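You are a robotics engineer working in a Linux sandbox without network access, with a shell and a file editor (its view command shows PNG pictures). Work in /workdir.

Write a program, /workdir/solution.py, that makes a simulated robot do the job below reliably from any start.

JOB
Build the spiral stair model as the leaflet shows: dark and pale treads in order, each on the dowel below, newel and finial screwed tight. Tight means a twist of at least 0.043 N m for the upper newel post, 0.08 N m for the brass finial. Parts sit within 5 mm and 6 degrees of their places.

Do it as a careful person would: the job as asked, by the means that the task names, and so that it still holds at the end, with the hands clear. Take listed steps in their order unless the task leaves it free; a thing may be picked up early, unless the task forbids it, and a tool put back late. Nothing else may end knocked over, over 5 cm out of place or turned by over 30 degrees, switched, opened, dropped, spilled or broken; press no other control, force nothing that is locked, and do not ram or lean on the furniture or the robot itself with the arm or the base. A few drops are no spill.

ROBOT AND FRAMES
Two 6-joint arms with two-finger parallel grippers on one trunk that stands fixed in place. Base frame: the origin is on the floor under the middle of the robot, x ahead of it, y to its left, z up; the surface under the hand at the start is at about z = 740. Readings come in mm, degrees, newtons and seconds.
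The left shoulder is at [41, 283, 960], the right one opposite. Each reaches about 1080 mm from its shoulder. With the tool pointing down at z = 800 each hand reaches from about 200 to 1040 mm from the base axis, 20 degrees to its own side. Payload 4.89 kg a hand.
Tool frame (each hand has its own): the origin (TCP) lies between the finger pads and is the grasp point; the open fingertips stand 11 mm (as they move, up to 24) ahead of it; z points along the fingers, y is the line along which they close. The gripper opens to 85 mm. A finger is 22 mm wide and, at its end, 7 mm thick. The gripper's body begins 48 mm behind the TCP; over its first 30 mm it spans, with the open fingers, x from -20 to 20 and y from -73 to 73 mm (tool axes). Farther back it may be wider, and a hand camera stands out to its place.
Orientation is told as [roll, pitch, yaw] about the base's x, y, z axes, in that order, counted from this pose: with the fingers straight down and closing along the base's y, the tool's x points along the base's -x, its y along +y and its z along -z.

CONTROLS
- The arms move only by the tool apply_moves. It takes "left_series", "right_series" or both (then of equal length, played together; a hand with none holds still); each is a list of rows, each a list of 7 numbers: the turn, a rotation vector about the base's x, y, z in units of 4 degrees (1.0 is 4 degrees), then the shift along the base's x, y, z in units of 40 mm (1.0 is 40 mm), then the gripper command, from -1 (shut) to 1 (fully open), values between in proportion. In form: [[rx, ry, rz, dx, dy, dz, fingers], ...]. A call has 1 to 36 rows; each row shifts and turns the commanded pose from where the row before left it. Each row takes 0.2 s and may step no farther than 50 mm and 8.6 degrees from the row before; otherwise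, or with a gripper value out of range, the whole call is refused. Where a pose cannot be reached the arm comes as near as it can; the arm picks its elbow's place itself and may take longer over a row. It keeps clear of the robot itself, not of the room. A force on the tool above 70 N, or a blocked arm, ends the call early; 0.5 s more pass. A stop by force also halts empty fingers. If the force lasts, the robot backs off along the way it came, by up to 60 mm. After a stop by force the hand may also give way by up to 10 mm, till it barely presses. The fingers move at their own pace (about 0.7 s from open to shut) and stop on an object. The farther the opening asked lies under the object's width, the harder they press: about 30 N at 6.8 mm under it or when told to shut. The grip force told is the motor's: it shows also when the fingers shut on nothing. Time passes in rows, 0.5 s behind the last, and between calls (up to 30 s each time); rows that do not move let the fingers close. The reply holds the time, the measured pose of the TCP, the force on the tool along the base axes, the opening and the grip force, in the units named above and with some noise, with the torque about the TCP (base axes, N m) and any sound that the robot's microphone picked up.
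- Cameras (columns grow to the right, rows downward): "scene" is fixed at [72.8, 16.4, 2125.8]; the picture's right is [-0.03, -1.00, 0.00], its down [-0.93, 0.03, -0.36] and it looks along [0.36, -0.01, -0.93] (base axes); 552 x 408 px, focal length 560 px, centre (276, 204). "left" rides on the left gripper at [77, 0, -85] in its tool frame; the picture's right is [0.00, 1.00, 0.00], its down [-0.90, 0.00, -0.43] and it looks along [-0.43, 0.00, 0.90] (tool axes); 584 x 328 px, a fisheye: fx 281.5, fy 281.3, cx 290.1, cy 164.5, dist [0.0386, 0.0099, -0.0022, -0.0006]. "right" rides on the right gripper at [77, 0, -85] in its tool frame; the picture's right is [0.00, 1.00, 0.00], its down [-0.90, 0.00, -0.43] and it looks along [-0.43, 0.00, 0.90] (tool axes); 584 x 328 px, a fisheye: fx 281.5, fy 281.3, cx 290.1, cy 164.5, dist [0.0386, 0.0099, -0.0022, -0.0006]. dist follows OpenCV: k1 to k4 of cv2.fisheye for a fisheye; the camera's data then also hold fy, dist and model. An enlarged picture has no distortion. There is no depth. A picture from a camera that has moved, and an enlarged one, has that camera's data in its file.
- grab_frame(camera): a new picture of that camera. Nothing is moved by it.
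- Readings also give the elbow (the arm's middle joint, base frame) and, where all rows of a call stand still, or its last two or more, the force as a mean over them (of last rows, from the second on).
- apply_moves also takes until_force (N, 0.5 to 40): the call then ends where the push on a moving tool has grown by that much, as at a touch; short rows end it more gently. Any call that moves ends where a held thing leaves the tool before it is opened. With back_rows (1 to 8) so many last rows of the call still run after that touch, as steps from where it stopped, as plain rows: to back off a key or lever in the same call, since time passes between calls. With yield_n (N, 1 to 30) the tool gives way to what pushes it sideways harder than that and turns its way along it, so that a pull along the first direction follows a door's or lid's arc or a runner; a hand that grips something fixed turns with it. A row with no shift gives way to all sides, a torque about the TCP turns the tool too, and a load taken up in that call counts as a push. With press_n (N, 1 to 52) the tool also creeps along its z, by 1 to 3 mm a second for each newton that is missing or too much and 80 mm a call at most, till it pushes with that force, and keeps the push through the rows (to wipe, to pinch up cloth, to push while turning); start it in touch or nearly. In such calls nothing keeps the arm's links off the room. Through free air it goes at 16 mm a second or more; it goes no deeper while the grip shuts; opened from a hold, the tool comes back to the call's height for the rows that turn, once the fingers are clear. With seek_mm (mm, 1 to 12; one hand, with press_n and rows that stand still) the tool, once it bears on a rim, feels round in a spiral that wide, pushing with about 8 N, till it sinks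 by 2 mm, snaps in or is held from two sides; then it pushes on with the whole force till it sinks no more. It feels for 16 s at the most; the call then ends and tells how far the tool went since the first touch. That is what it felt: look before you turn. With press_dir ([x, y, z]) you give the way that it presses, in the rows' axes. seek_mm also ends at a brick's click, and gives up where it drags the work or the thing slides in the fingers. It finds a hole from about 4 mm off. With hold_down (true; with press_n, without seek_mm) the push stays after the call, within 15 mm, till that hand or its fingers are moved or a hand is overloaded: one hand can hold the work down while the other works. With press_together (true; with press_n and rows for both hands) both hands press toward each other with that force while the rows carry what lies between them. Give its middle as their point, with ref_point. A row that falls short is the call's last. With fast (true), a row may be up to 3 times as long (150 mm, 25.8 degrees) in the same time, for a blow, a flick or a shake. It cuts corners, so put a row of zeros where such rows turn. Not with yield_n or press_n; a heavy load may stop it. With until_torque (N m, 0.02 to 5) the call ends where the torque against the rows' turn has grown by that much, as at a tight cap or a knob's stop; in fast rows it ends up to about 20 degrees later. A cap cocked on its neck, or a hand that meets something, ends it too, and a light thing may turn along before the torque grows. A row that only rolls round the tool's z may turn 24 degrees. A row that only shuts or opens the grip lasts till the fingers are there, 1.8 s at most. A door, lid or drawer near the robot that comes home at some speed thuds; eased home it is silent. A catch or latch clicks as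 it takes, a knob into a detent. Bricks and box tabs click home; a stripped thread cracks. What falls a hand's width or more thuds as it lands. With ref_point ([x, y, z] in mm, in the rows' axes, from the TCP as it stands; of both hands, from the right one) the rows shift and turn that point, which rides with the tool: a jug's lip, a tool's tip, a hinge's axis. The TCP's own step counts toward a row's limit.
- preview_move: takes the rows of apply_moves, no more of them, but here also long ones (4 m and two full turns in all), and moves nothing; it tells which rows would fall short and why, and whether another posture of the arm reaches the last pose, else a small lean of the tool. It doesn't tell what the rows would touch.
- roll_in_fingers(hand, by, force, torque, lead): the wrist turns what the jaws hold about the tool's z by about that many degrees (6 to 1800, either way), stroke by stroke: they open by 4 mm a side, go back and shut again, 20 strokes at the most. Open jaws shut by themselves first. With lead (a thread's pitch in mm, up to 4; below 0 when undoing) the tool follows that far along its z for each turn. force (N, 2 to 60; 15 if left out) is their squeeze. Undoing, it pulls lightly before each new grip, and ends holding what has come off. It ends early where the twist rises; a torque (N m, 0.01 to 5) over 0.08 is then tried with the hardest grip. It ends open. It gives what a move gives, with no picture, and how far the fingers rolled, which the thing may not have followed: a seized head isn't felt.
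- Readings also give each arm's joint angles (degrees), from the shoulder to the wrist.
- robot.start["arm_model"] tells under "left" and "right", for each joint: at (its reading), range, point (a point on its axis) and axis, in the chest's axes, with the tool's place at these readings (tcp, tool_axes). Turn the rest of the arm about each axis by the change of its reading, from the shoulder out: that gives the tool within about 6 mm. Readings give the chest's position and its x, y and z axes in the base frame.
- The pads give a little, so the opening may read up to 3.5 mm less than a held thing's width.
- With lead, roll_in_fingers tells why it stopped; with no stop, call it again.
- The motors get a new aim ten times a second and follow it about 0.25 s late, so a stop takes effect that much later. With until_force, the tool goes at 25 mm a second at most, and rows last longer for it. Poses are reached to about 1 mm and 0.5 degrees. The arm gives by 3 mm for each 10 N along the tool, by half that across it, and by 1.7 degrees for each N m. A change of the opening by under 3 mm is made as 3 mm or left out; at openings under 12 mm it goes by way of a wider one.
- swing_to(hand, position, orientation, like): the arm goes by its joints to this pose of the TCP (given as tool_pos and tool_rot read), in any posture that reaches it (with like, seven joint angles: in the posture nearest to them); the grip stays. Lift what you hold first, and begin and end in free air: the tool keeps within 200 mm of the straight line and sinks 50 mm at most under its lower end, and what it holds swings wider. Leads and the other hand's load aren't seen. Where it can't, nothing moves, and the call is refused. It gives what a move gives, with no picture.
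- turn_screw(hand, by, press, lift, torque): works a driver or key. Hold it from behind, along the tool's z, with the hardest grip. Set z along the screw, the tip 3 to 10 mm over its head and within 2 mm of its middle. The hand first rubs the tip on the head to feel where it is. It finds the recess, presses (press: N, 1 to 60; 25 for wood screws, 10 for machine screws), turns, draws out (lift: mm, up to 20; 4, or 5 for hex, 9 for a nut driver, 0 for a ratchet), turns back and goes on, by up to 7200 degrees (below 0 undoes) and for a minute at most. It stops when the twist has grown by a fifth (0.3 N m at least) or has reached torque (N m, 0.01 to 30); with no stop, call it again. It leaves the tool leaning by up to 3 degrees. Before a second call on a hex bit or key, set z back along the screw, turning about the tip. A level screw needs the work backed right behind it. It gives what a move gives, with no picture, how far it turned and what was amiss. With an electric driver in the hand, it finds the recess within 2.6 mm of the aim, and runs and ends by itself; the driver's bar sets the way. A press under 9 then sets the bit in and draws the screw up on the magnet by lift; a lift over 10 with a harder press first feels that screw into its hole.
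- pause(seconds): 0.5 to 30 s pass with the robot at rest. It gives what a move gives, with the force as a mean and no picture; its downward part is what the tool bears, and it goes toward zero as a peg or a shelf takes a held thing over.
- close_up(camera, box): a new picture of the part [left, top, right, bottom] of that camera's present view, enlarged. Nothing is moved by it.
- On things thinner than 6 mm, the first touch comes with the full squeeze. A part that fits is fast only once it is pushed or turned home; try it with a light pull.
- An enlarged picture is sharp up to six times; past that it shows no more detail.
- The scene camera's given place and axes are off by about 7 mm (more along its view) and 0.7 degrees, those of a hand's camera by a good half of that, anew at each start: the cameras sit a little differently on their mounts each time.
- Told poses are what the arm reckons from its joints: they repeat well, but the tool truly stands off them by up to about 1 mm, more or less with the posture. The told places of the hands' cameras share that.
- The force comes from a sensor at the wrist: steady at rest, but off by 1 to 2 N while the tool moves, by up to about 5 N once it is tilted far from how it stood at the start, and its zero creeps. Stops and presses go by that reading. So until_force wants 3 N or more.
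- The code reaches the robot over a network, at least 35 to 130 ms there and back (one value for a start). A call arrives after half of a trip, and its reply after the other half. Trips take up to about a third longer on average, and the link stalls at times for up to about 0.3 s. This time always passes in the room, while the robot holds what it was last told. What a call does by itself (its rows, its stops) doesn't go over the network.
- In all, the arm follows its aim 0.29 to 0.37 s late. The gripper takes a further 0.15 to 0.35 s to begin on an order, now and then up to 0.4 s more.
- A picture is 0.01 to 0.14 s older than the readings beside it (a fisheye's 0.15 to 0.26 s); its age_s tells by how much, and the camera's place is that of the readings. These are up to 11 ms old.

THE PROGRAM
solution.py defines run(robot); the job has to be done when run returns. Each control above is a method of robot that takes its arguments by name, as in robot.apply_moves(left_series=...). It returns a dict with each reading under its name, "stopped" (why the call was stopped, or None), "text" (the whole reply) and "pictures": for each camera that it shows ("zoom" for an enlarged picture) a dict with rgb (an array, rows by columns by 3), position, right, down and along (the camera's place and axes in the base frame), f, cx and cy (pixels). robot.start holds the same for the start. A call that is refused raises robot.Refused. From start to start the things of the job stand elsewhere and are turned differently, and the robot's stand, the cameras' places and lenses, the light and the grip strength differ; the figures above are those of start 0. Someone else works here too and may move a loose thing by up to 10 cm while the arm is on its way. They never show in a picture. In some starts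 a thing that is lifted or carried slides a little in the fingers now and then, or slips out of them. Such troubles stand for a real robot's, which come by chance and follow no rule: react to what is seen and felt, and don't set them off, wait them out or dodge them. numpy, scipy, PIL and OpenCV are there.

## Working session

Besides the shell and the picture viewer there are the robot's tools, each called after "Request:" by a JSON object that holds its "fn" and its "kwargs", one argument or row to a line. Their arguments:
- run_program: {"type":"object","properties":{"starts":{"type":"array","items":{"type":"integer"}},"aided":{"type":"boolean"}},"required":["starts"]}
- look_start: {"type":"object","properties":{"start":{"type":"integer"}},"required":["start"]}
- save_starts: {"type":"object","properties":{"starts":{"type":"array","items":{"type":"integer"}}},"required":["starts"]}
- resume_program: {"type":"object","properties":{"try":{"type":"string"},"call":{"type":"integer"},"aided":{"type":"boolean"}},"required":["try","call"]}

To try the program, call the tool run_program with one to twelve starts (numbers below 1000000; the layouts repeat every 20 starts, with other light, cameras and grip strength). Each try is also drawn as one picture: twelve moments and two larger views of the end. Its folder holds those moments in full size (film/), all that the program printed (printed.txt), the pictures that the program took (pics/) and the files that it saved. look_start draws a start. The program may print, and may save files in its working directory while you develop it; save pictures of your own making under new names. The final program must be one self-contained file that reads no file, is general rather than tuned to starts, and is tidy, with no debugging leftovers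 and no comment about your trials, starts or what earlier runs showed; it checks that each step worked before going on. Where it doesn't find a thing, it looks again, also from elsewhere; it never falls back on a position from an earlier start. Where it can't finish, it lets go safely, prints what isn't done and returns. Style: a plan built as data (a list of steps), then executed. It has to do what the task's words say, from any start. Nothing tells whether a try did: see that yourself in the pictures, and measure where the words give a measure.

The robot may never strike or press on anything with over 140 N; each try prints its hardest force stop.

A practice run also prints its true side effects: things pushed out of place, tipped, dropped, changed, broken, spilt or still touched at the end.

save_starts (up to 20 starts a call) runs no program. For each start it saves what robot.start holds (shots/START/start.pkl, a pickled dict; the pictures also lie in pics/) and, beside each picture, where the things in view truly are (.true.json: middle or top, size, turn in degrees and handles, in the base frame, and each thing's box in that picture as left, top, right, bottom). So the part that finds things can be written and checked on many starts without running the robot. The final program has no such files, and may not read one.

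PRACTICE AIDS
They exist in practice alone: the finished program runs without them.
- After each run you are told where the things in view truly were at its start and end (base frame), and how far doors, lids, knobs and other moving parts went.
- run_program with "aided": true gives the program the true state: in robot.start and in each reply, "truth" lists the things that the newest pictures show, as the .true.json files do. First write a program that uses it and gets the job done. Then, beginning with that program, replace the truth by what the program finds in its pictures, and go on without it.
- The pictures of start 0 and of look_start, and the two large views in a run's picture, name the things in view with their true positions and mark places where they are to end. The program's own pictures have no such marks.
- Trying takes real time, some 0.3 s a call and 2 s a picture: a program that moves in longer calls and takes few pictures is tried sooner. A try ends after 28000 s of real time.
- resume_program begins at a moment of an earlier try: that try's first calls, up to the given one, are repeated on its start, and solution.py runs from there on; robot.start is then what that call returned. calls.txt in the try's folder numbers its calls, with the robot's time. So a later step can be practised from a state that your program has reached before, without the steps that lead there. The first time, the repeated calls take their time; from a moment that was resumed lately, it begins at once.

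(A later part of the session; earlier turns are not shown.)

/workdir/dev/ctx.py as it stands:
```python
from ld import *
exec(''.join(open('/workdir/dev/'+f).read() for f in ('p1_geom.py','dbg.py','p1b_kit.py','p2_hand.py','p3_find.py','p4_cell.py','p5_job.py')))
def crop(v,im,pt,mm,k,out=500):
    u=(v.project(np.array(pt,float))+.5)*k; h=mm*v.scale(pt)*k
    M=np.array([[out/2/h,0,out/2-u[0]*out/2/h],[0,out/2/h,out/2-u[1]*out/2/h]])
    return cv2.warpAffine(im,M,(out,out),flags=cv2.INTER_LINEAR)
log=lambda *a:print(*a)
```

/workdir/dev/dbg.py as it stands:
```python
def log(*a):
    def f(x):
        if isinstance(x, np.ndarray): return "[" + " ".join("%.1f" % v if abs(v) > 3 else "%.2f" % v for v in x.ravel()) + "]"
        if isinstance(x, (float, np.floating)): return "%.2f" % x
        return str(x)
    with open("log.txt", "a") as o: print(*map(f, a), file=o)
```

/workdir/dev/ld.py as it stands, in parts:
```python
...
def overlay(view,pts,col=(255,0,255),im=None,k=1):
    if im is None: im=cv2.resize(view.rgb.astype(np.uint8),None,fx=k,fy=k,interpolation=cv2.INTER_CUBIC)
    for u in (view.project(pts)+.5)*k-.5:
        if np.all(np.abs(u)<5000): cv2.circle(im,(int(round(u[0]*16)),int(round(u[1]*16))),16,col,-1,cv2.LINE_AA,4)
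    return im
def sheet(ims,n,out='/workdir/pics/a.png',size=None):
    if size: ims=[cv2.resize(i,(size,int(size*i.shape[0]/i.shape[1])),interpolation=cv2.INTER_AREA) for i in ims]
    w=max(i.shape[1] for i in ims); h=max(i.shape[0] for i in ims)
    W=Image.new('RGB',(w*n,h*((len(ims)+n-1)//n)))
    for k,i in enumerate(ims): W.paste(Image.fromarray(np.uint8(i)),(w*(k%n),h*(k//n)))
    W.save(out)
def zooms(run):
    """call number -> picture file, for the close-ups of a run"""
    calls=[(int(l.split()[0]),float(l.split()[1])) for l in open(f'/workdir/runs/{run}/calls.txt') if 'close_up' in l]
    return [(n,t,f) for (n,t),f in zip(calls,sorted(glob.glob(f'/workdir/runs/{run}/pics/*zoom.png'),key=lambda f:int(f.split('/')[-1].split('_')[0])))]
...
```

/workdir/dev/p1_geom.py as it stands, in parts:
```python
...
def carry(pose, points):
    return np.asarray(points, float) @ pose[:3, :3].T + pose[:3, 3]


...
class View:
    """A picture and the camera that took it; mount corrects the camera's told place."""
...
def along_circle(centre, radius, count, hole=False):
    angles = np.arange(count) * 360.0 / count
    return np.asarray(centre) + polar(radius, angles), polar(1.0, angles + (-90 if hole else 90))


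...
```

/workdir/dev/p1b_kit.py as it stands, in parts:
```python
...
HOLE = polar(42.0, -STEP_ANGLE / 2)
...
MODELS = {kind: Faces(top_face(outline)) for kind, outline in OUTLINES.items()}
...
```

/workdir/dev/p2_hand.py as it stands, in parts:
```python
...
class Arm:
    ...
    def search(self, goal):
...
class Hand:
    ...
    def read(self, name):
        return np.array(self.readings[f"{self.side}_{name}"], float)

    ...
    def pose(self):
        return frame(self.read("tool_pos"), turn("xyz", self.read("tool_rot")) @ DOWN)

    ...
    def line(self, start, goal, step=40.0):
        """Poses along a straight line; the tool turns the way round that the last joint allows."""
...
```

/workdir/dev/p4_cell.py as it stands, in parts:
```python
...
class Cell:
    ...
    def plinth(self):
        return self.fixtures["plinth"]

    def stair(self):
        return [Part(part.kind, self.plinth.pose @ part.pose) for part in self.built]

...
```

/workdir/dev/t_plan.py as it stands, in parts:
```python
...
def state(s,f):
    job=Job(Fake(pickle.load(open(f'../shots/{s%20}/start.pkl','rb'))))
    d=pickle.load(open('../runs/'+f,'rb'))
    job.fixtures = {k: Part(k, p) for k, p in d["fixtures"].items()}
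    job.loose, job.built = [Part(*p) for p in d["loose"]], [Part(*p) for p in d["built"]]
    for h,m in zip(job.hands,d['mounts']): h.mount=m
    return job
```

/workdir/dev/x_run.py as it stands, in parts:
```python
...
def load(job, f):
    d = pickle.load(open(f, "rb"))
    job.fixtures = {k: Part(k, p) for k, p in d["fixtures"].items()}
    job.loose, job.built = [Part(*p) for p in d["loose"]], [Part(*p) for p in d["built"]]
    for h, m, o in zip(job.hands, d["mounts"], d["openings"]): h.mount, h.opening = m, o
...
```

Request:
{"fn": "run_program", "kwargs": {
  "starts": [138,139,140,141,142,143,144,145,146,147,148,149]
}}

```text
start 138: the program ran to its end; ended at 2444 s after 1029 calls; force stops 0; side effects: none; picture: runs/023_start138/film.png
truly, at the start (base frame, mm): stair model plinth middle [705.0, -93.0, 810.0], turned -87.0 degrees; dark stair tread middle [725.0, 237.0, 751.0], turned 92.0 degrees; pale stair tread middle [500.0, -55.0, 751.0], turned 128.0 degrees; pale stair tread middle [1004.0, -303.0, 751.0], turned 11.0 degrees; pale stair tread middle [531.0, 45.0, 751.0], turned 1.0 degrees; dark stair tread middle [649.0, -530.0, 751.0], turned 39.0 degrees; pale stair tread middle [820.0, 274.0, 751.0], turned 137.0 degrees; pale stair tread middle [804.0, -458.0, 751.0], turned -37.0 degrees; pale stair tread middle [652.0, 105.0, 751.0], turned 79.0 degrees; dark stair tread middle [484.0, -247.0, 751.0], turned -103.0 degrees; pale stair tread middle [824.0, -332.0, 751.0], turned -48.0 degrees; pale stair tread middle [553.0, 223.0, 751.0], turned -117.0 degrees; pale stair tread middle [564.0, -254.0, 751.0], turned 93.0 degrees; stair landing middle [816.0, 109.0, 769.0], turned 71.0 degrees; brass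 collar middle [985.0, -118.0, 746.0], turned -64.0 degrees; upper newel post middle [870.0, -250.0, 807.0], turned -90.0 degrees
truly, at the end (base frame, mm): stair model plinth middle [705.0, -93.0, 810.0], turned -87.0 degrees; dark stair tread middle [711.0, -130.0, 839.0], turned -80.0 degrees; pale stair tread middle [681.0, -123.0, 807.0], turned -128.0 degrees; pale stair tread middle [737.0, -114.0, 871.0], turned -33.0 degrees; pale stair tread middle [726.0, -125.0, 855.0], turned -57.0 degrees; dark stair tread middle [742.0, -83.0, 902.0], turned 14.0 degrees; pale stair tread middle [708.0, -55.0, 950.0], turned 86.0 degrees; pale stair tread middle [723.0, -59.0, 934.0], turned 62.0 degrees; pale stair tread middle [671.0, -110.0, 791.0], turned -152.0 degrees; dark stair tread middle [667.0, -95.0, 775.0], turned -177.0 degrees; pale stair tread middle [743.0, -99.0, 886.0], turned -9.0 degrees; pale stair tread middle [735.0, -69.0, 918.0], turned 38.0 degrees; pale stair tread middle [696.0, -130.0, 823.0], turned -104.0 degrees; stair landing middle [678.0, -49.0, 983.0], turned 110.0 degrees; brass collar middle [705.0, -93.0, 978.0], turned -122.0 degrees; upper newel post middle [705.0, -93.0, 934.0], turned -88.0 degrees
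the pale part slipped out; looking again
the pale part is not where it was; looking again
the pale part slipped out; looking again
the pale part is not where it was; looking again
the landing part could not be lifted; looking again
no collar part is to be had; looking again
no collar part is to be had; looking again
no collar part is to be had; looking again
the finial part slipped out; looking again

start 139: the program ran to its end; ended at 1466 s after 583 calls; force stops 0; side effects: none; picture: runs/023_start139/film.png
truly, at the start (base frame, mm): stair model plinth middle [673.0, -39.0, 810.0], turned -171.0 degrees; dark stair tread middle [632.0, 283.0, 751.0], turned 88.0 degrees; pale stair tread middle [455.0, -6.0, 751.0], turned -67.0 degrees; pale stair tread middle [901.0, -136.0, 751.0], turned 43.0 degrees; pale stair tread middle [745.0, 196.0, 751.0], turned -46.0 degrees; dark stair tread middle [508.0, -425.0, 751.0], turned 62.0 degrees; pale stair tread middle [563.0, 232.0, 751.0], turned -88.0 degrees; pale stair tread middle [852.0, -314.0, 751.0], turned -7.0 degrees; pale stair tread middle [633.0, 144.0, 751.0], turned -90.0 degrees; dark stair tread middle [541.0, -258.0, 751.0], turned 73.0 degrees; pale stair tread middle [711.0, -222.0, 751.0], turned -100.0 degrees; pale stair tread middle [479.0, 403.0, 751.0], turned -148.0 degrees; pale stair tread middle [720.0, -398.0, 751.0], turned 140.0 degrees; stair landing middle [710.0, 338.0, 769.0], turned 98.0 degrees; brass collar middle [481.0, -166.0, 746.0], turned 62.0 degrees; upper newel post middle [770.0, -200.0, 807.0], turned -90.0 degrees
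truly, at the end (base frame, mm): stair model plinth middle [673.0, -39.0, 810.0], turned -171.0 degrees; dark stair tread middle [637.0, -50.0, 839.0], turned -163.0 degrees; pale stair tread middle [641.0, -19.0, 807.0], turned 148.0 degrees; pale stair tread middle [645.0, -64.0, 855.0], turned -138.0 degrees; pale stair tread middle [635.0, -34.0, 823.0], turned 173.0 degrees; dark stair tread middle [690.0, -73.0, 902.0], turned -64.0 degrees; pale stair tread middle [658.0, -74.0, 871.0], turned -113.0 degrees; pale stair tread middle [674.0, -77.0, 887.0], turned -88.0 degrees; pale stair tread middle [652.0, -8.0, 791.0], turned 123.0 degrees; dark stair tread middle [667.0, -2.0, 775.0], turned 98.0 degrees; pale stair tread middle [710.0, -33.0, 950.0], turned 10.0 degrees; pale stair tread middle [710.0, -49.0, 934.0], turned -14.0 degrees; pale stair tread middle [703.0, -63.0, 918.0], turned -39.0 degrees; stair landing middle [708.0, -2.0, 983.0], turned 34.0 degrees; brass collar middle [673.0, -39.0, 978.0], turned -9.0 degrees; upper newel post middle [673.0, -39.0, 934.0], turned -87.0 degrees

start 140: the program ran to its end; ended at 1954 s after 750 calls; force stops 0; side effects: none; picture: runs/023_start140/film.png
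truly, at the start (base frame, mm): stair model plinth middle [652.0, 4.0, 810.0], turned -88.0 degrees; dark stair tread middle [584.0, 314.0, 751.0], turned 118.0 degrees; pale stair tread middle [476.0, -60.0, 751.0], turned 68.0 degrees; pale stair tread middle [702.0, -232.0, 751.0], turned 172.0 degrees; pale stair tread middle [427.0, 89.0, 751.0], turned 103.0 degrees; dark stair tread middle [607.0, -360.0, 751.0], turned -90.0 degrees; pale stair tread middle [699.0, 358.0, 751.0], turned 130.0 degrees; pale stair tread middle [726.0, -328.0, 751.0], turned 38.0 degrees; pale stair tread middle [918.0, -62.0, 751.0], turned -115.0 degrees; dark stair tread middle [597.0, -227.0, 751.0], turned -101.0 degrees; pale stair tread middle [880.0, -247.0, 751.0], turned 132.0 degrees; pale stair tread middle [558.0, 168.0, 751.0], turned 21.0 degrees; pale stair tread middle [426.0, -213.0, 751.0], turned -42.0 degrees; stair landing middle [815.0, 114.0, 769.0], turned -91.0 degrees; brass collar middle [710.0, -143.0, 746.0], turned -166.0 degrees; upper newel post middle [820.0, -150.0, 807.0], turned -90.0 degrees
truly, at the end (base frame, mm): stair model plinth middle [652.0, 4.0, 810.0], turned -88.0 degrees; dark stair tread middle [659.0, -34.0, 839.0], turned -79.0 degrees; pale stair tread middle [618.0, -13.0, 791.0], turned -153.0 degrees; pale stair tread middle [643.0, -33.0, 823.0], turned -104.0 degrees; pale stair tread middle [674.0, -27.0, 855.0], turned -54.0 degrees; dark stair tread middle [688.0, 15.0, 902.0], turned 17.0 degrees; pale stair tread middle [653.0, 42.0, 950.0], turned 89.0 degrees; pale stair tread middle [681.0, 28.0, 918.0], turned 41.0 degrees; pale stair tread middle [685.0, -16.0, 871.0], turned -30.0 degrees; dark stair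 tread middle [614.0, 2.0, 775.0], turned -178.0 degrees; pale stair tread middle [668.0, 38.0, 934.0], turned 65.0 degrees; pale stair tread middle [628.0, -26.0, 807.0], turned -129.0 degrees; pale stair tread middle [690.0, -1.0, 886.0], turned -7.0 degrees; stair landing middle [622.0, 46.0, 983.0], turned 113.0 degrees; brass collar middle [652.0, 4.0, 978.0], turned 139.0 degrees; upper newel post middle [652.0, 4.0, 934.0], turned -88.0 degrees
the pale part has shifted in the fingers; looking again
the pale part slipped out
the pale part slipped out; looking again
the finial part slipped out; looking again

start 141: the program ran to its end; ended at 1587 s after 614 calls; force stops 0; side effects: none; picture: runs/023_start141/film.png
truly, at the start (base frame, mm): stair model plinth middle [609.0, -2.0, 810.0], turned -97.0 degrees; dark stair tread middle [624.0, 308.0, 751.0], turned -180.0 degrees; pale stair tread middle [404.0, -113.0, 751.0], turned -84.0 degrees; pale stair tread middle [711.0, -342.0, 751.0], turned -88.0 degrees; pale stair tread middle [758.0, 278.0, 751.0], turned -87.0 degrees; dark stair tread middle [582.0, -237.0, 751.0], turned 67.0 degrees; pale stair tread middle [519.0, 182.0, 751.0], turned 156.0 degrees; pale stair tread middle [798.0, -44.0, 751.0], turned -17.0 degrees; pale stair tread middle [645.0, 180.0, 751.0], turned 113.0 degrees; dark stair tread middle [390.0, -295.0, 751.0], turned -93.0 degrees; pale stair tread middle [673.0, -185.0, 751.0], turned -77.0 degrees; pale stair tread middle [364.0, 400.0, 751.0], turned -118.0 degrees; pale stair tread middle [865.0, -157.0, 751.0], turned -41.0 degrees; stair landing middle [776.0, 81.0, 769.0], turned -82.0 degrees; brass collar middle [788.0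, -392.0, 746.0], turned -38.0 degrees; upper newel post middle [770.0, -150.0, 807.0], turned -90.0 degrees
truly, at the end (base frame, mm): stair model plinth middle [535.0, -2.0, 810.0], turned -97.0 degrees; dark stair tread middle [536.0, -40.0, 839.0], turned -89.0 degrees; pale stair tread middle [542.0, 35.0, 950.0], turned 79.0 degrees; pale stair tread middle [568.0, 17.0, 918.0], turned 31.0 degrees; pale stair tread middle [564.0, -27.0, 871.0], turned -41.0 degrees; dark stair tread middle [498.0, 2.0, 775.0], turned 173.0 degrees; pale stair tread middle [499.0, -14.0, 791.0], turned -163.0 degrees; pale stair tread middle [551.0, -37.0, 855.0], turned -65.0 degrees; pale stair tread middle [507.0, -28.0, 807.0], turned -138.0 degrees; dark stair tread middle [573.0, 2.0, 902.0], turned 7.0 degrees; pale stair tread middle [520.0, -37.0, 823.0], turned -114.0 degrees; pale stair tread middle [557.0, 29.0, 934.0], turned 55.0 degrees; pale stair tread middle [572.0, -13.0, 886.0], turned -17.0 degrees; stair landing middle [513.0, 44.0, 983.0], turned 104.0 degrees; brass collar middle [535.0, -2.0, 978.0], turned -128.0 degrees; upper newel post middle [535.0, -2.0, 934.0], turned -88.0 degrees
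the plinth is not where it was; looking again

start 142: the program ran to its end; ended at 1464 s after 558 calls; force stops 0; side effects: none; picture: runs/023_start142/film.png
truly, at the start (base frame, mm): stair model plinth middle [559.0, 102.0, 810.0], turned -85.0 degrees; dark stair tread middle [578.0, 459.0, 751.0], turned 171.0 degrees; pale stair tread middle [415.0, 293.0, 751.0], turned -152.0 degrees; pale stair tread middle [615.0, -83.0, 751.0], turned -90.0 degrees; pale stair tread middle [717.0, 478.0, 751.0], turned 6.0 degrees; dark stair tread middle [455.0, -314.0, 751.0], turned 106.0 degrees; pale stair tread middle [550.0, 266.0, 751.0], turned 161.0 degrees; pale stair tread middle [771.0, -306.0, 751.0], turned -59.0 degrees; pale stair tread middle [898.0, 64.0, 751.0], turned -122.0 degrees; dark stair tread middle [444.0, -69.0, 751.0], turned 3.0 degrees; pale stair tread middle [865.0, -183.0, 751.0], turned -80.0 degrees; pale stair tread middle [434.0, 426.0, 751.0], turned -87.0 degrees; pale stair tread middle [663.0, -273.0, 751.0], turned -77.0 degrees; stair landing middle [746.0, 193.0, 769.0], turned 68.0 degrees; brass collar middle [693.0, -39.0, 746.0], turned -155.0 degrees; upper newel post middle [770.0, -50.0, 807.0], turned -90.0 degrees
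truly, at the end (base frame, mm): stair model plinth middle [559.0, 102.0, 810.0], turned -85.0 degrees; dark stair tread middle [567.0, 65.0, 839.0], turned -77.0 degrees; pale stair tread middle [551.0, 65.0, 823.0], turned -101.0 degrees; pale stair tread middle [537.0, 71.0, 807.0], turned -126.0 degrees; pale stair tread middle [587.0, 128.0, 918.0], turned 43.0 degrees; dark stair tread middle [595.0, 115.0, 902.0], turned 19.0 degrees; pale stair tread middle [526.0, 83.0, 791.0], turned -150.0 degrees; pale stair tread middle [558.0, 140.0, 950.0], turned 91.0 degrees; pale stair tread middle [582.0, 72.0, 855.0], turned -53.0 degrees; dark stair tread middle [521.0, 99.0, 775.0], turned -175.0 degrees; pale stair tread middle [574.0, 137.0, 934.0], turned 67.0 degrees; pale stair tread middle [592.0, 84.0, 871.0], turned -29.0 degrees; pale stair tread middle [597.0, 99.0, 886.0], turned -5.0 degrees; stair landing middle [528.0, 143.0, 983.0], turned 115.0 degrees; brass collar middle [559.0, 102.0, 978.0], turned 32.0 degrees; upper newel post middle [559.0, 102.0, 934.0], turned -86.0 degrees

start 143: the program ran to its end; ended at 1460 s after 605 calls; force stops 0; side effects: none; picture: runs/023_start143/film.png
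truly, at the start (base frame, mm): stair model plinth middle [607.0, -3.0, 810.0], turned -92.0 degrees; dark stair tread middle [373.0, 227.0, 751.0], turned 60.0 degrees; pale stair tread middle [424.0, 111.0, 751.0], turned 1.0 degrees; pale stair tread middle [639.0, -200.0, 751.0], turned -81.0 degrees; pale stair tread middle [683.0, 208.0, 751.0], turned 74.0 degrees; dark stair tread middle [332.0, -284.0, 751.0], turned 83.0 degrees; pale stair tread middle [732.0, 376.0, 751.0], turned 153.0 degrees; pale stair tread middle [666.0, -365.0, 751.0], turned 168.0 degrees; pale stair tread middle [573.0, 202.0, 751.0], turned 93.0 degrees; dark stair tread middle [430.0, -27.0, 751.0], turned -8.0 degrees; pale stair tread middle [857.0, -60.0, 751.0], turned 176.0 degrees; pale stair tread middle [441.0, 365.0, 751.0], turned -21.0 degrees; pale stair tread middle [498.0, -411.0, 751.0], turned 100.0 degrees; stair landing middle [768.0, 137.0, 769.0], turned 84.0 degrees; brass collar middle [809.0, -258.0, 746.0], turned -4.0 degrees; upper newel post middle [770.0, -150.0, 807.0], turned -90.0 degrees
truly, at the end (base frame, mm): stair model plinth middle [607.0, -3.0, 810.0], turned -92.0 degrees; dark stair tread middle [610.0, -41.0, 839.0], turned -85.0 degrees; pale stair tread middle [581.0, -31.0, 807.0], turned -133.0 degrees; pale stair tread middle [572.0, -18.0, 791.0], turned -158.0 degrees; pale stair tread middle [594.0, -39.0, 823.0], turned -109.0 degrees; dark stair tread middle [645.0, 3.0, 902.0], turned 10.0 degrees; pale stair tread middle [628.0, 29.0, 934.0], turned 57.0 degrees; pale stair tread middle [637.0, -27.0, 871.0], turned -38.0 degrees; pale stair tread middle [644.0, -13.0, 886.0], turned -14.0 degrees; dark stair tread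 middle [569.0, -2.0, 775.0], turned 177.0 degrees; pale stair tread middle [625.0, -37.0, 855.0], turned -61.0 degrees; pale stair tread middle [639.0, 18.0, 918.0], turned 34.0 degrees; pale stair tread middle [613.0, 34.0, 950.0], turned 81.0 degrees; stair landing middle [583.0, 42.0, 983.0], turned 106.0 degrees; brass collar middle [607.0, -3.0, 978.0], turned -68.0 degrees; upper newel post middle [607.0, -3.0, 934.0], turned -88.0 degrees
the pale part is not where it was; looking again

start 144: the program ran to its end; ended at 2273 s after 1013 calls; force stops 0; side effects: none; picture: runs/023_start144/film.png
truly, at the start (base frame, mm): stair model plinth middle [632.0, -61.0, 810.0], turned -87.0 degrees; dark stair tread middle [420.0, 145.0, 751.0], turned -7.0 degrees; pale stair tread middle [546.0, 143.0, 751.0], turned 61.0 degrees; pale stair tread middle [632.0, -271.0, 751.0], turned 76.0 degrees; pale stair tread middle [727.0, 177.0, 751.0], turned 87.0 degrees; dark stair tread middle [472.0, -321.0, 751.0], turned -18.0 degrees; pale stair tread middle [800.0, 311.0, 751.0], turned -54.0 degrees; pale stair tread middle [655.0, -411.0, 751.0], turned -88.0 degrees; pale stair tread middle [654.0, 170.0, 751.0], turned 95.0 degrees; dark stair tread middle [820.0, -96.0, 751.0], turned 7.0 degrees; pale stair tread middle [723.0, -276.0, 751.0], turned -99.0 degrees; pale stair tread middle [546.0, 252.0, 751.0], turned -176.0 degrees; pale stair tread middle [871.0, -252.0, 751.0], turned -170.0 degrees; stair landing middle [822.0, 86.0, 769.0], turned 84.0 degrees; brass collar middle [706.0, -500.0, 746.0], turned -105.0 degrees; upper newel post middle [820.0, -200.0, 807.0], turned -90.0 degrees
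truly, at the end (base frame, mm): stair model plinth middle [632.0, -61.0, 810.0], turned -87.0 degrees; dark stair tread middle [595.0, -63.0, 775.0], turned -177.0 degrees; pale stair tread middle [609.0, -91.0, 807.0], turned -128.0 degrees; pale stair tread middle [599.0, -79.0, 791.0], turned -152.0 degrees; pale stair tread middle [670.0, -65.0, 886.0], turned -6.0 degrees; dark stair tread middle [669.0, -49.0, 902.0], turned 18.0 degrees; pale stair tread middle [649.0, -26.0, 934.0], turned 65.0 degrees; pale stair tread middle [665.0, -80.0, 871.0], turned -30.0 degrees; pale stair tread middle [624.0, -98.0, 823.0], turned -103.0 degrees; dark stair tread middle [640.0, -98.0, 839.0], turned -78.0 degrees; pale stair tread middle [655.0, -92.0, 855.0], turned -54.0 degrees; pale stair tread middle [661.0, -36.0, 918.0], turned 41.0 degrees; pale stair tread middle [633.0, -23.0, 950.0], turned 89.0 degrees; stair landing middle [603.0, -19.0, 983.0], turned 113.0 degrees; brass collar middle [633.0, -61.0, 978.0], turned -157.0 degrees; upper newel post middle [632.0, -61.0, 934.0], turned -85.0 degrees
the dark part slipped out; looking again
the pale part does not go down to its seat; looking again
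the pale part slipped out; looking again
the pale part does not go down to its seat; looking again
the finial part slipped out; looking again

start 145: the program ran to its end; ended at 1827 s after 758 calls; force stops 0; side effects: none; picture: runs/023_start145/film.png
truly, at the start (base frame, mm): stair model plinth middle [657.0, -45.0, 810.0], turned -89.0 degrees; dark stair tread middle [631.0, 318.0, 751.0], turned 86.0 degrees; pale stair tread middle [443.0, 44.0, 751.0], turned -52.0 degrees; pale stair tread middle [896.0, -273.0, 751.0], turned -32.0 degrees; pale stair tread middle [753.0, 140.0, 751.0], turned 81.0 degrees; dark stair tread middle [750.0, -319.0, 751.0], turned 140.0 degrees; pale stair tread middle [712.0, 300.0, 751.0], turned 66.0 degrees; pale stair tread middle [765.0, -455.0, 751.0], turned 2.0 degrees; pale stair tread middle [657.0, 138.0, 751.0], turned 121.0 degrees; dark stair tread middle [531.0, -207.0, 751.0], turned -17.0 degrees; pale stair tread middle [591.0, -331.0, 751.0], turned -9.0 degrees; pale stair tread middle [447.0, 284.0, 751.0], turned -138.0 degrees; pale stair tread middle [832.0, -93.0, 751.0], turned -179.0 degrees; stair landing middle [825.0, 178.0, 769.0], turned 91.0 degrees; brass collar middle [725.0, -228.0, 746.0], turned 166.0 degrees; upper newel post middle [820.0, -200.0, 807.0], turned -90.0 degrees
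truly, at the end (base frame, mm): stair model plinth middle [657.0, -45.0, 810.0], turned -89.0 degrees; dark stair tread middle [694.0, -35.0, 902.0], turned 14.0 degrees; pale stair tread middle [678.0, -77.0, 855.0], turned -57.0 degrees; pale stair tread middle [694.0, -51.0, 886.0], turned -9.0 degrees; pale stair tread middle [647.0, -81.0, 823.0], turned -105.0 degrees; dark stair tread middle [663.0, -82.0, 839.0], turned -80.0 degrees; pale stair tread middle [687.0, -21.0, 918.0], turned 38.0 degrees; pale stair tread middle [660.0, -7.0, 950.0], turned 86.0 degrees; pale stair tread middle [623.0, -61.0, 791.0], turned -155.0 degrees; dark stair tread middle [619.0, -45.0, 775.0], turned -179.0 degrees; pale stair tread middle [689.0, -66.0, 871.0], turned -33.0 degrees; pale stair tread middle [675.0, -11.0, 934.0], turned 62.0 degrees; pale stair tread middle [633.0, -74.0, 807.0], turned -130.0 degrees; stair landing middle [630.0, -1.0, 983.0], turned 110.0 degrees; brass collar middle [657.0, -45.0, 978.0], turned 102.0 degrees; upper newel post middle [657.0, -45.0, 934.0], turned -88.0 degrees
the dark part slipped out; looking again
the pale part slipped out; looking again
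the pale part does not go down to its seat; looking again

start 146: the program ran to its end; ended at 1822 s after 732 calls; force stops 0; side effects: none; picture: runs/023_start146/film.png
truly, at the start (base frame, mm): stair model plinth middle [651.0, 101.0, 810.0], turned -93.0 degrees; dark stair tread middle [665.0, 428.0, 751.0], turned -100.0 degrees; pale stair tread middle [665.0, 292.0, 751.0], turned -163.0 degrees; pale stair tread middle [660.0, -81.0, 751.0], turned -92.0 degrees; pale stair tread middle [874.0, 67.0, 751.0], turned 1.0 degrees; dark stair tread middle [811.0, -254.0, 751.0], turned 144.0 degrees; pale stair tread middle [767.0, 505.0, 751.0], turned -135.0 degrees; pale stair tread middle [487.0, -5.0, 751.0], turned 87.0 degrees; pale stair tread middle [439.0, 240.0, 751.0], turned -72.0 degrees; dark stair tread middle [587.0, -98.0, 751.0], turned -91.0 degrees; pale stair tread middle [941.0, -119.0, 751.0], turned 169.0 degrees; pale stair tread middle [522.0, 431.0, 751.0], turned -152.0 degrees; pale stair tread middle [619.0, -354.0, 751.0], turned 44.0 degrees; stair landing middle [797.0, 306.0, 769.0], turned 91.0 degrees; brass collar middle [716.0, -57.0, 746.0], turned 16.0 degrees; upper newel post middle [820.0, -50.0, 807.0], turned -90.0 degrees
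truly, at the end (base frame, mm): stair model plinth middle [651.0, 101.0, 810.0], turned -93.0 degrees; dark stair tread middle [653.0, 63.0, 839.0], turned -86.0 degrees; pale stair tread middle [615.0, 87.0, 791.0], turned -159.0 degrees; pale stair tread middle [680.0, 77.0, 871.0], turned -38.0 degrees; pale stair tread middle [638.0, 65.0, 823.0], turned -110.0 degrees; dark stair tread middle [688.0, 107.0, 902.0], turned 9.0 degrees; pale stair tread middle [688.0, 91.0, 886.0], turned -15.0 degrees; pale stair tread middle [624.0, 74.0, 807.0], turned -134.0 degrees; pale stair tread middle [668.0, 67.0, 855.0], turned -62.0 degrees; dark stair tread middle [613.0, 103.0, 775.0], turned 176.0 degrees; pale stair tread middle [657.0, 139.0, 950.0], turned 81.0 degrees; pale stair tread middle [683.0, 122.0, 918.0], turned 33.0 degrees; pale stair tread middle [672.0, 133.0, 934.0], turned 57.0 degrees; stair landing middle [627.0, 147.0, 983.0], turned 105.0 degrees; brass collar middle [651.0, 101.0, 978.0], turned 23.0 degrees; brass finial middle [651.0, 101.0, 1004.0], turned -157.0 degrees
the pale part is not in the fingers; looking again
the dark part slipped out; looking again
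the pale part is not where it was; looking again
the collar part slipped out; looking again

start 147: the program ran to its end; ended at 1417 s after 555 calls; force stops 0; side effects: none; picture: runs/023_start147/film.png
truly, at the start (base frame, mm): stair model plinth middle [750.0, -108.0, 810.0], turned 6.0 degrees; dark stair tread middle [692.0, 259.0, 751.0], turned 74.0 degrees; pale stair tread middle [558.0, 47.0, 751.0], turned 174.0 degrees; pale stair tread middle [493.0, -397.0, 751.0], turned -80.0 degrees; pale stair tread middle [784.0, 89.0, 751.0], turned 92.0 degrees; dark stair tread middle [574.0, -347.0, 751.0], turned -85.0 degrees; pale stair tread middle [820.0, 297.0, 751.0], turned -32.0 degrees; pale stair tread middle [1011.0, -449.0, 751.0], turned 149.0 degrees; pale stair tread middle [684.0, 73.0, 751.0], turned -68.0 degrees; dark stair tread middle [580.0, -167.0, 751.0], turned -51.0 degrees; pale stair tread middle [818.0, -386.0, 751.0], turned -97.0 degrees; pale stair tread middle [490.0, 171.0, 751.0], turned -102.0 degrees; pale stair tread middle [726.0, -318.0, 751.0], turned 96.0 degrees; stair landing middle [866.0, 98.0, 769.0], turned 94.0 degrees; brass collar middle [604.0, -557.0, 746.0], turned -171.0 degrees; upper newel post middle [870.0, -250.0, 807.0], turned -90.0 degrees
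truly, at the end (base frame, mm): stair model plinth middle [750.0, -108.0, 810.0], turned 6.0 degrees; dark stair tread middle [738.0, -72.0, 902.0], turned 109.0 degrees; pale stair tread middle [780.0, -85.0, 855.0], turned 38.0 degrees; pale stair tread middle [724.0, -80.0, 918.0], turned 133.0 degrees; pale stair tread middle [781.0, -130.0, 807.0], turned -35.0 degrees; dark stair tread middle [787.0, -99.0, 839.0], turned 14.0 degrees; pale stair tread middle [712.0, -108.0, 950.0], turned -179.0 degrees; pale stair tread middle [715.0, -93.0, 934.0], turned 157.0 degrees; pale stair tread middle [769.0, -141.0, 791.0], turned -60.0 degrees; dark stair tread middle [754.0, -145.0, 775.0], turned -85.0 degrees; pale stair tread middle [768.0, -74.0, 871.0], turned 62.0 degrees; pale stair tread middle [753.0, -70.0, 886.0], turned 85.0 degrees; pale stair tread middle [787.0, -115.0, 823.0], turned -11.0 degrees; stair landing middle [709.0, -139.0, 983.0], turned -155.0 degrees; brass collar middle [750.0, -108.0, 978.0], turned 92.0 degrees; upper newel post middle [750.0, -108.0, 934.0], turned -89.0 degrees

start 148: the program ran to its end; ended at 1743 s after 666 calls; force stops 0; side effects: none; picture: runs/023_start148/film.png
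truly, at the start (base frame, mm): stair model plinth middle [552.0, 9.0, 810.0], turned 177.0 degrees; dark stair tread middle [342.0, 290.0, 751.0], turned 93.0 degrees; pale stair tread middle [706.0, 203.0, 751.0], turned 29.0 degrees; pale stair tread middle [851.0, -81.0, 751.0], turned -91.0 degrees; pale stair tread middle [760.0, 350.0, 751.0], turned 88.0 degrees; dark stair tread middle [356.0, -297.0, 751.0], turned 133.0 degrees; pale stair tread middle [696.0, 357.0, 751.0], turned 96.0 degrees; pale stair tread middle [703.0, -258.0, 751.0], turned 99.0 degrees; pale stair tread middle [536.0, 217.0, 751.0], turned 59.0 degrees; dark stair tread middle [478.0, -198.0, 751.0], turned -96.0 degrees; pale stair tread middle [540.0, -367.0, 751.0], turned -129.0 degrees; pale stair tread middle [531.0, 390.0, 751.0], turned -51.0 degrees; pale stair tread middle [871.0, -371.0, 751.0], turned 76.0 degrees; stair landing middle [753.0, -17.0, 769.0], turned -111.0 degrees; brass collar middle [765.0, -271.0, 746.0], turned -144.0 degrees; upper newel post middle [770.0, -150.0, 807.0], turned -90.0 degrees
truly, at the end (base frame, mm): stair model plinth middle [552.0, 9.0, 810.0], turned 177.0 degrees; dark stair tread middle [514.0, 5.0, 839.0], turned -175.0 degrees; pale stair tread middle [525.0, 35.0, 807.0], turned 137.0 degrees; pale stair tread middle [590.0, 3.0, 950.0], turned -9.0 degrees; pale stair tread middle [573.0, -23.0, 918.0], turned -57.0 degrees; dark stair tread middle [559.0, -29.0, 902.0], turned -80.0 degrees; pale stair tread middle [519.0, -9.0, 855.0], turned -151.0 degrees; pale stair tread middle [516.0, 21.0, 823.0], turned 161.0 degrees; pale stair tread middle [538.0, 44.0, 791.0], turned 112.0 degrees; dark stair tread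 middle [554.0, 47.0, 775.0], turned 87.0 degrees; pale stair tread middle [543.0, -28.0, 886.0], turned -104.0 degrees; pale stair tread middle [529.0, -21.0, 871.0], turned -128.0 degrees; pale stair tread middle [584.0, -12.0, 934.0], turned -33.0 degrees; stair landing middle [598.0, 33.0, 983.0], turned 16.0 degrees; brass collar middle [553.0, 8.0, 978.0], turned 128.0 degrees; upper newel post middle [553.0, 9.0, 934.0], turned -85.0 degrees
the pale part has shifted in the fingers; looking again
the pale part slipped out
the dark part is not where it was; looking again

start 149: the program ran to its end; ended at 1416 s after 553 calls; force stops 0; side effects: none; picture: runs/023_start149/film.png
truly, at the start (base frame, mm): stair model plinth middle [600.0, 8.0, 810.0], turned -87.0 degrees; dark stair tread middle [465.0, 303.0, 751.0], turned 109.0 degrees; pale stair tread middle [609.0, 395.0, 751.0], turned -141.0 degrees; pale stair tread middle [396.0, -32.0, 751.0], turned -70.0 degrees; pale stair tread middle [690.0, 183.0, 751.0], turned 90.0 degrees; dark stair tread middle [488.0, -415.0, 751.0], turned -158.0 degrees; pale stair tread middle [752.0, 364.0, 751.0], turned -132.0 degrees; pale stair tread middle [667.0, -391.0, 751.0], turned 86.0 degrees; pale stair tread middle [615.0, 180.0, 751.0], turned 82.0 degrees; dark stair tread middle [666.0, -189.0, 751.0], turned 69.0 degrees; pale stair tread middle [371.0, 107.0, 751.0], turned 122.0 degrees; pale stair tread middle [621.0, 300.0, 751.0], turned -4.0 degrees; pale stair tread middle [775.0, -327.0, 751.0], turned -12.0 degrees; stair landing middle [762.0, 182.0, 769.0], turned 90.0 degrees; brass collar middle [794.0, 46.0, 746.0], turned 22.0 degrees; upper newel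 post middle [770.0, -150.0, 807.0], turned -90.0 degrees
truly, at the end (base frame, mm): stair model plinth middle [600.0, 9.0, 810.0], turned -87.0 degrees; dark stair tread middle [607.0, -29.0, 839.0], turned -79.0 degrees; pale stair tread middle [617.0, 43.0, 934.0], turned 64.0 degrees; pale stair tread middle [591.0, -29.0, 823.0], turned -103.0 degrees; pale stair tread middle [577.0, -22.0, 807.0], turned -128.0 degrees; dark stair tread middle [637.0, 19.0, 902.0], turned 16.0 degrees; pale stair tread middle [638.0, 3.0, 886.0], turned -7.0 degrees; pale stair tread middle [601.0, 47.0, 950.0], turned 88.0 degrees; pale stair tread middle [566.0, -9.0, 791.0], turned -152.0 degrees; dark stair tread middle [562.0, 6.0, 775.0], turned -177.0 degrees; pale stair tread middle [622.0, -23.0, 855.0], turned -55.0 degrees; pale stair tread middle [632.0, -11.0, 871.0], turned -31.0 degrees; pale stair tread middle [629.0, 33.0, 918.0], turned 40.0 degrees; stair landing middle [571.0, 51.0, 983.0], turned 112.0 degrees; brass collar middle [600.0, 9.0, 978.0], turned -68.0 degrees; upper newel post middle [600.0, 9.0, 934.0], turned -85.0 degrees
```

```bash
cd /workdir/runs; for n in 138 139 140 141 142 143 144 145 146 147 148 149; do echo $n yaw: $(grep "^placed" 023_start$n/log.txt | cut -d']' -f2 | awk '{printf "%s ", $1}'); done; grep -h SOUND 023*/log.txt | cut -d' ' -f4- | sort | uniq -c; for n in 138 139 140 141 142 143 144 145 146 147 148 149; do echo == $n; grep "^caught\|^tight\|too high\|seek" 023_start$n/log.txt | cut -c1-330 | tr '\n' ';'; echo; grep "^placed" 023_start$n/log.txt | tail -1; grep "^roll" 023_start$n/log.txt | cut -d']' -f2 | awk '{printf "%d%s ", $1, ($2=="None"?"":"*")}'; echo; done
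```

```text
138 yaw: 0.44 0.49 0.44 0.60 0.84 0.68 -0.00 0.51 -0.08 -0.18 -0.64 -0.33 -0.39 0.09 0.00 -0.00
139 yaw: -0.15 0.19 -0.31 0.59 0.92 0.22 -0.00 -0.35 -0.06 -0.30 -1.48 0.35 -0.06 0.46 -0.00 0.00
140 yaw: 0.51 0.25 0.57 0.39 0.69 0.17 0.00 0.07 -0.49 -0.57 -0.23 -0.64 -0.36 -0.41 0.00 -0.00
141 yaw: 0.35 0.01 0.55 0.61 1.07 0.02 0.00 -0.05 -0.34 0.28 -0.16 -0.09 0.01 0.72 0.00 0.00
142 yaw: 0.30 -0.20 0.44 0.32 0.89 0.39 -0.00 0.05 -0.15 -0.11 -0.42 -0.01 -0.04 -0.13 0.00 -0.00
143 yaw: 0.63 -0.38 -0.43 1.05 0.36 0.44 -0.00 0.23 -0.00 -0.19 -0.19 -0.38 0.02 0.02 0.00 -0.00
144 yaw: 0.21 -0.25 0.35 -0.24 0.41 0.59 -0.00 -0.54 -0.10 -0.31 -0.46 -0.52 -0.77 -0.32 -0.00 -0.00
145 yaw: -0.12 0.18 0.16 0.67 1.18 0.44 0.00 0.09 -0.51 -0.22 -0.91 -0.64 -0.27 -0.34 -0.00 -0.00
146 yaw: 0.21 0.13 0.34 0.33 0.69 0.68 -0.00 0.40 0.19 0.17 -0.43 -0.09 -0.72 -0.09 0.00 -0.00
147 yaw: -0.28 -0.02 -0.28 0.72 0.74 0.62 -0.00 -0.04 0.24 0.01 -0.42 -0.65 -0.31 0.34 -0.00 0.00
148 yaw: 0.03 0.28 0.66 0.79 0.12 0.34 0.00 0.89 -0.01 -0.07 -0.04 0.05 -0.08 0.15 -0.00 0.00
149 yaw: -0.27 -0.07 0.71 0.55 0.43 0.27 0.00 -0.04 1.06 -0.01 -0.32 -1.78 -0.14 0.26 -0.00 0.00
      5 heard: thud
== 138
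too high 10.72 [702.6 -90.5 976.7];seek [704.9 -92.9 969.9] ['stopped in row 2 (right hand): it sank and bears again, or is held from two sides; the commanded pose is now the measured one'];after seek [704.9 -92.9 969.9] [0.04 0.45 -0.39];caught [0.97 -0.10 3.9];tight 1.61;too high 10.83 [703.4 -89.9 1025.5];seek [704.5 -92.4 1020.8] ['stopped in row 2 (right hand): it sank and bears again, or is held from two sides; the commanded pose is now the measured one'];after seek [704.5 -92.5 1020.8] [0.71 -0.25 -0.41];caught [-0.24 -0.04 6.1];tight 2.74;
placed [-0.36 -0.54 0.07] -0.00 0.37 0.48
360 360 360 360 1* 360 360 360 360 360 313* 1* 
== 139
caught [0.25 0.46 4.1];tight 1.26;caught [-0.09 0.34 6.4];tight 2.81;
placed [-0.22 0.03 -0.01] 0.00 0.24 0.43
360 360 360 360 1* 360 360 360 360 360 312* 1* 
== 140
caught [0.93 0.19 2.55];tight -0.96;caught [-0.93 1.04 8.6];tight 3.26;
placed [-0.19 -0.66 -0.57] -0.00 0.27 0.52
360 360 360 360 131* 169* 182* 28* 360 360 360 360 360 310* 1* 
== 141
too high 9.15 [535.8 -0.20 977.2];seek [536.2 -2.60 970.3] ['stopped in row 2 (right hand): it sank and bears again, or is held from two sides; the commanded pose is now the measured one'];after seek [536.2 -2.60 970.3] [0.38 -0.32 0.42];caught [1.63 -0.01 2.25];tight -1.36;too high 10.74 [537.0 -0.40 1025.7];seek [535.4 -2.50 1021.2] ['stopped in row 2 (right hand): it sank and bears again, or is held from two sides; the commanded pose is now the measured one'];after seek [535.4 -2.50 1021.2] [1.62 0.22 0.19];caught [-0.25 0.07 6.2];tight 3.64;
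placed [-0.33 0.07 -0.10] 0.00 0.17 0.48
360 360 360 325* 21* 360 360 360 360 360 317* 8* 
== 142
caught [0.07 0.36 4.0];tight 1.21;caught [-0.12 -0.54 5.7];tight 1.88;
placed [0.10 -0.61 -0.33] -0.00 0.24 0.43
360 360 360 320* 169* 1* 360 360 360 360 360 314* 7* 
== 143
caught [0.24 -0.11 4.2];tight 0.62;caught [-0.08 0.08 6.2];tight 2.53;
placed [-0.17 0.25 0.70] -0.00 0.16 0.50
360 360 360 360 1* 360 360 360 360 360 319* 1* 
== 144
too high 10.07 [634.5 -60.3 976.2];seek [632.6 -60.7 969.6] ['stopped in row 2 (right hand): it sank and bears again, or is held from two sides; the commanded pose is now the measured one'];after seek [632.6 -60.7 969.6] [0.26 0.49 0.32];caught [0.55 -0.16 3.5];tight -0.74;too high 10.84 [636.2 -60.3 1026.3];seek [632.8 -60.8 1021.6] ['stopped in row 2 (right hand): it sank and bears again, or is held from two sides; the commanded pose is now the measured one'];after seek [632.8 -60.8 1021.7] [1.97 0.72 0.86];caught [-0.20 -0.38 6.2];tight 2.23;
placed [0.05 0.13 -0.25] -0.00 0.10 0.49
360 360 360 311* 8* 360 360 360 360 360 311* 6* 
== 145
caught [-0.21 -0.05 4.8];tight 1.26;caught [-0.00 -0.05 6.4];tight 2.35;
placed [0.16 -0.25 -0.26] -0.00 0.24 0.51
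360 360 360 360 1* 360 360 360 360 360 312* 1* 
== 146
caught [0.34 0.44 2.81];tight 0.22;caught [0.00 -0.15 5.5];tight 0.76;
placed [-0.00 0.22 -0.47] -0.00 0.11 0.40
360 360 360 326* 1* 360 360 360 360 360 318* 6* 
== 147
too high 9.88 [749.3 -109.4 976.4];seek [748.8 -107.2 969.6] ['stopped in row 2 (right hand): it sank and bears again, or is held from two sides; the commanded pose is now the measured one'];after seek [748.8 -107.2 969.6] [-0.04 -1.13 0.68];caught [1.42 0.25 3.1];tight -0.47;too high 10.72 [750.6 -108.8 1025.7];seek [749.0 -107.0 1021.2] ['stopped in row 2 (right hand): it sank and bears again, or is held from two sides; the commanded pose is now the measured one'];after seek [749.0 -107.0 1021.2] [-1.12 -1.79 1.04];caught [0.09 -0.17 6.2];tight 1.72;
placed [0.01 0.14 0.08] 0.00 0.28 0.49
360 360 360 360 1* 360 360 360 360 360 321* 1* 
== 148
too high 9.45 [551.4 8.7 976.8];seek [552.3 7.7 970.2] ['stopped in row 2 (right hand): it sank and bears again, or is held from two sides; the commanded pose is now the measured one'];after seek [552.3 7.7 970.2] [-0.58 -0.57 0.38];caught [1.15 -0.24 2.83];tight 0.94;caught [-0.22 -0.08 5.6];tight -0.12;
placed [-0.20 -0.14 -1.12] 0.00 0.06 0.31
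360 360 360 325* 11* 360 360 360 360 360 316* 6* 
== 149
caught [0.48 -0.16 3.9];tight 0.79;caught [0.01 -0.03 5.8];tight 0.63;
placed [-0.41 -0.21 0.40] 0.00 0.23 0.55
360 360 360 360 1* 360 360 360 360 360 307* 1* 
```

```bash
cd /workdir/runs; grep -v "^stopped\|^roll\|^==" 023_start139/log.txt | cut -c1-150 | head -120
```

```text
flat landing [727.0 290.6] 0.56
standing post 770.00 -200.00 0.86
stock pa pa pa pa da pa da pa pa pa pa da po br br wo
mount left [0.84 -0.75 -7.6 -0.57 -0.03 -0.32] 6 0.11
mount right [0.55 -0.03 -1.50 -0.37 0.01 -0.23] 6 0.10
standing post 772.00 -200.00 0.85
stock pa pa pa pa pa pa pa pa pa da da da la po br br
plinth by plinth [0.54 0.76 -1.50] -0.04 0.80
dowel 98.82 [0.27 0.51 0.28 0.28]
brass collar [482.7 -165.9 752.3] [-0.00 -0.00 1.00] 1.00
brass finial [592.3 -409.2 751.2] [0.41 -0.91 0.02] 0.98
inspect dark [-0.65 -0.46 0.38] 0.15 0.99
grip right (-9, 0, 32) 32.40
sight [-0.30 -0.90 0.14] [-0.03 -0.04 0.26] 0.88 newel [-0.56 0.52] 0.75
on [-0.14 0.18]
seat 0.42
placed [0.07 -0.04 0.20] -0.15 0.15 0.99
inspect pale [0.04 0.33 -0.70] 0.05 1.00
grip left (-9, 0, 32) 32.40
sight [-1.56 -0.31 -0.24] [-0.03 -0.67 -1.23] 0.84 newel [-0.08 -0.92] 0.80
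on [-0.51 0.01]
   sink 2.58 [-0.81 0.21 5.3]
seat -0.42
placed [0.16 0.32 0.18] 0.19 0.24 0.96
inspect pale [-0.12 0.25 0.00] 0.02 1.00
grip right (-9, 0, 32) 32.40
sight [-1.03 -0.16 0.41] [0.00 0.22 -1.15] 0.66 newel [0.04 0.76] 0.72
on [-0.37 -0.20]
seat 0.58
placed [0.23 0.16 0.46] -0.31 0.40 0.92
inspect pale [0.17 0.28 -1.03] 0.05 1.00
grip left (-9, 0, 32) 32.40
sight [-2.39 -0.03 0.52] [-0.01 0.14 -0.15] 0.72 newel [0.04 -0.80] 0.70
on [-0.04 0.48]
   sink 2.65 [-0.54 0.44 4.1]
   sink 2.46 [-1.01 0.98 9.8]
seat -0.44
placed [0.23 0.41 -1.17] 0.59 0.35 0.85
inspect dark [-1.33 -0.12 -0.52] 0.07 0.98
grip left (-9, 0, 32) 32.40
sight [-0.90 0.55 0.07] [-0.00 -0.65 0.86] 0.89 newel [0.04 -0.08] 0.66
on [-0.10 0.09]
   sink 2.29 [0.00 0.63 4.8]
   sink 2.19 [-0.19 0.88 7.8]
seat -0.81
placed [0.10 0.22 -1.44] 0.92 0.04 0.53
inspect pale [-1.51 -0.16 -0.21] 0.04 1.00
grip right (-9, 0, 15) 32.40
sight [-2.00 0.62 -0.29] [0.08 -0.43 -0.16] 0.90 newel [0.28 1.12] 0.83
on [0.21 -0.09]
   sink 2.67 [-1.05 -0.28 6.6]
seat -0.23
placed [0.69 0.14 -0.44] 0.22 0.87 0.89
post [-0.53 0.15 0.51] 0.07 0.99
inspect post [-0.44 0.06 0.63] 0.49 0.81
grip right (0, 0, 0) 11.90
sight [-0.15 0.35 0.26] [0.01 -0.12 -0.00] 0.99 newel [-0.44 -0.44] 0.60
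caught [0.25 0.46 4.1]
tight 1.26
placed [-0.08 0.24 0.16] -0.00 0.14 0.99
inspect pale [-0.15 0.42 -0.25] 0.03 1.00
grip left (-9, 0, 48) 32.80
sight [-1.03 1.37 -0.86] [0.02 -0.05 -0.45] 0.77 newel [0.40 -0.44] 0.66
on [-0.33 0.05]
   sink 2.22 [-0.35 0.37 4.4]
   sink 1.73 [-1.57 1.57 9.1]
seat -1.18
placed [0.77 0.18 -0.99] -0.35 0.23 0.86
inspect pale [-0.77 0.18 -0.52] 0.11 1.00
grip right (-9, 0, 32) 32.40
sight [-1.13 2.00 0.36] [0.02 -0.17 -0.69] 0.89 newel [-0.20 0.52] 0.83
on [0.15 0.41]
   sink 3.02 [-1.19 0.10 6.8]
seat -0.08
placed [-0.24 -0.05 -0.55] -0.06 0.09 0.77
inspect dark [-0.89 0.26 0.58] 0.09 1.00
grip right (-9, 0, 32) 32.40
sight [-0.63 1.74 0.39] [0.03 0.79 0.32] 0.83 newel [0.04 0.16] 0.85
on [-0.33 0.27]
seat 0.53
placed [0.23 -0.17 -0.74] -0.30 0.06 0.91
inspect pale [-0.57 -0.27 -0.15] 0.07 1.00
grip right (-9, 0, 32) 32.40
sight [1.59 0.37 0.58] [0.02 -0.18 1.75] 0.86 newel [-0.20 0.16] 0.84
on [0.19 0.19]
   sink 2.99 [-1.38 -0.41 7.0]
seat -0.01
placed [0.26 -0.11 0.08] -1.48 0.49 0.99
inspect pale [0.03 0.48 0.20] 0.04 0.99
grip right (-9, 0, 32) 32.40
sight [1.97 0.59 -0.15] [-0.00 1.21 -0.09] 0.76 newel [-0.08 -0.20] 0.86
on [0.01 0.06]
seat 0.22
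placed [0.23 0.05 -0.44] 0.35 0.46 0.91
inspect pale [-0.57 -0.64 -0.38] 0.12 1.00
grip right (40, 0, 30) 37.40
put down [-0.69 -0.39 0.17]
inspect pale [0.41 -0.68 -0.26] 0.19 1.00
grip left (-9, 0, 15) 32.40
sight [-0.10 -0.15 0.28] [0.00 -0.11 0.20] 0.84 newel [0.04 -0.56] 0.75
on [-0.17 0.18]
   sink 2.12 [-0.47 0.24 5.4]
seat -0.78
placed [0.60 -0.22 -1.20] -0.06 0.76 0.96
inspect landing [-1.11 -0.82 -0.17] 0.15 0.86
grip left (12, 0, 0) 54.00
sight [1.91 -0.81 -0.61] [0.02 -0.17 0.16] 0.81 newel [0.04 -0.56] 0.72
on [-0.07 -0.35]
   sink 1.33 [-0.68 0.32 6.0]
seat -1.57
placed [0.83 0.24 -1.04] 0.46 1.00 0.65
inspect collar [-0.12 -0.34 -0.09] 0.01 1.00
grip right (0, -78, 0) 25.90
sight [0.31 1.69 -0.27] [-0.03 0.11 -0.00] 1.00 newel [0.04 1.36] 0.69
on [0.30 0.02]
   sink 2.27 [-1.30 -0.35 5.2]
seat -0.73
placed [0.05 0.31 0.11] -0.00 0.93 0.99
inspect finial [0.03 -0.08 0.01] 0.51 0.86
grip right (11, 0, 60) 22.70
```

```bash
cd /workdir/dev; cat > t10.py <<'E'
from t_plan import *
import re
s=int(sys.argv[1]); run=f'023_start{s}'; job=state(s,f'{run}/state16.pkl')
L=open(f'../runs/{run}/log.txt').read()
t=float(re.search(r'== state 14 t ([\d.]+)',L)[1]); ims=[]
land=job.stair()[13]
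for n,tt,f in zooms(run):
    if tt<t-1: continue
    c=load(f); line=[l for l in open(f'../runs/{run}/calls.txt') if l.split() and l.split()[0]==str(n)][0]
    if np.linalg.norm(c['position'][:2]-job.plinth.pose[:2,3])>170 or c['position'][2]<1050: continue
    side=0 if abs(tt-t)<1 else 1
    v=View(c,job.hands[side].mount); print(n,tt,line.strip(),c['position'].round())
    im=overlay(v,carry(land.pose,MODELS['landing'].points))
    for p in job.stair()[7:13]: im=overlay(v,carry(p.pose,along_circle(HOLE,3,16)[0]),(0,255,255),im)
    ims.append(im)
sheet(ims,4,size=450)
E
python3 t10.py 139
```

```text
497 1131.8 497 1131.8 s close_up [ 610.  -59. 1108.]
507 1156.6 507 1156.6 s close_up [ 665.    0. 1130.]
508 1156.7 508 1156.7 s close_up [ 665.   -0. 1130.]
520 1175.8 520 1175.8 s close_up [ 658.   34. 1127.]
549 1234.9 549 1234.9 s close_up [ 634.  -39. 1132.]
550 1235.0 550 1235.0 s close_up [ 634.  -39. 1132.]
579 1457.9 579 1457.9 s close_up [ 600.  -24. 1148.]
```

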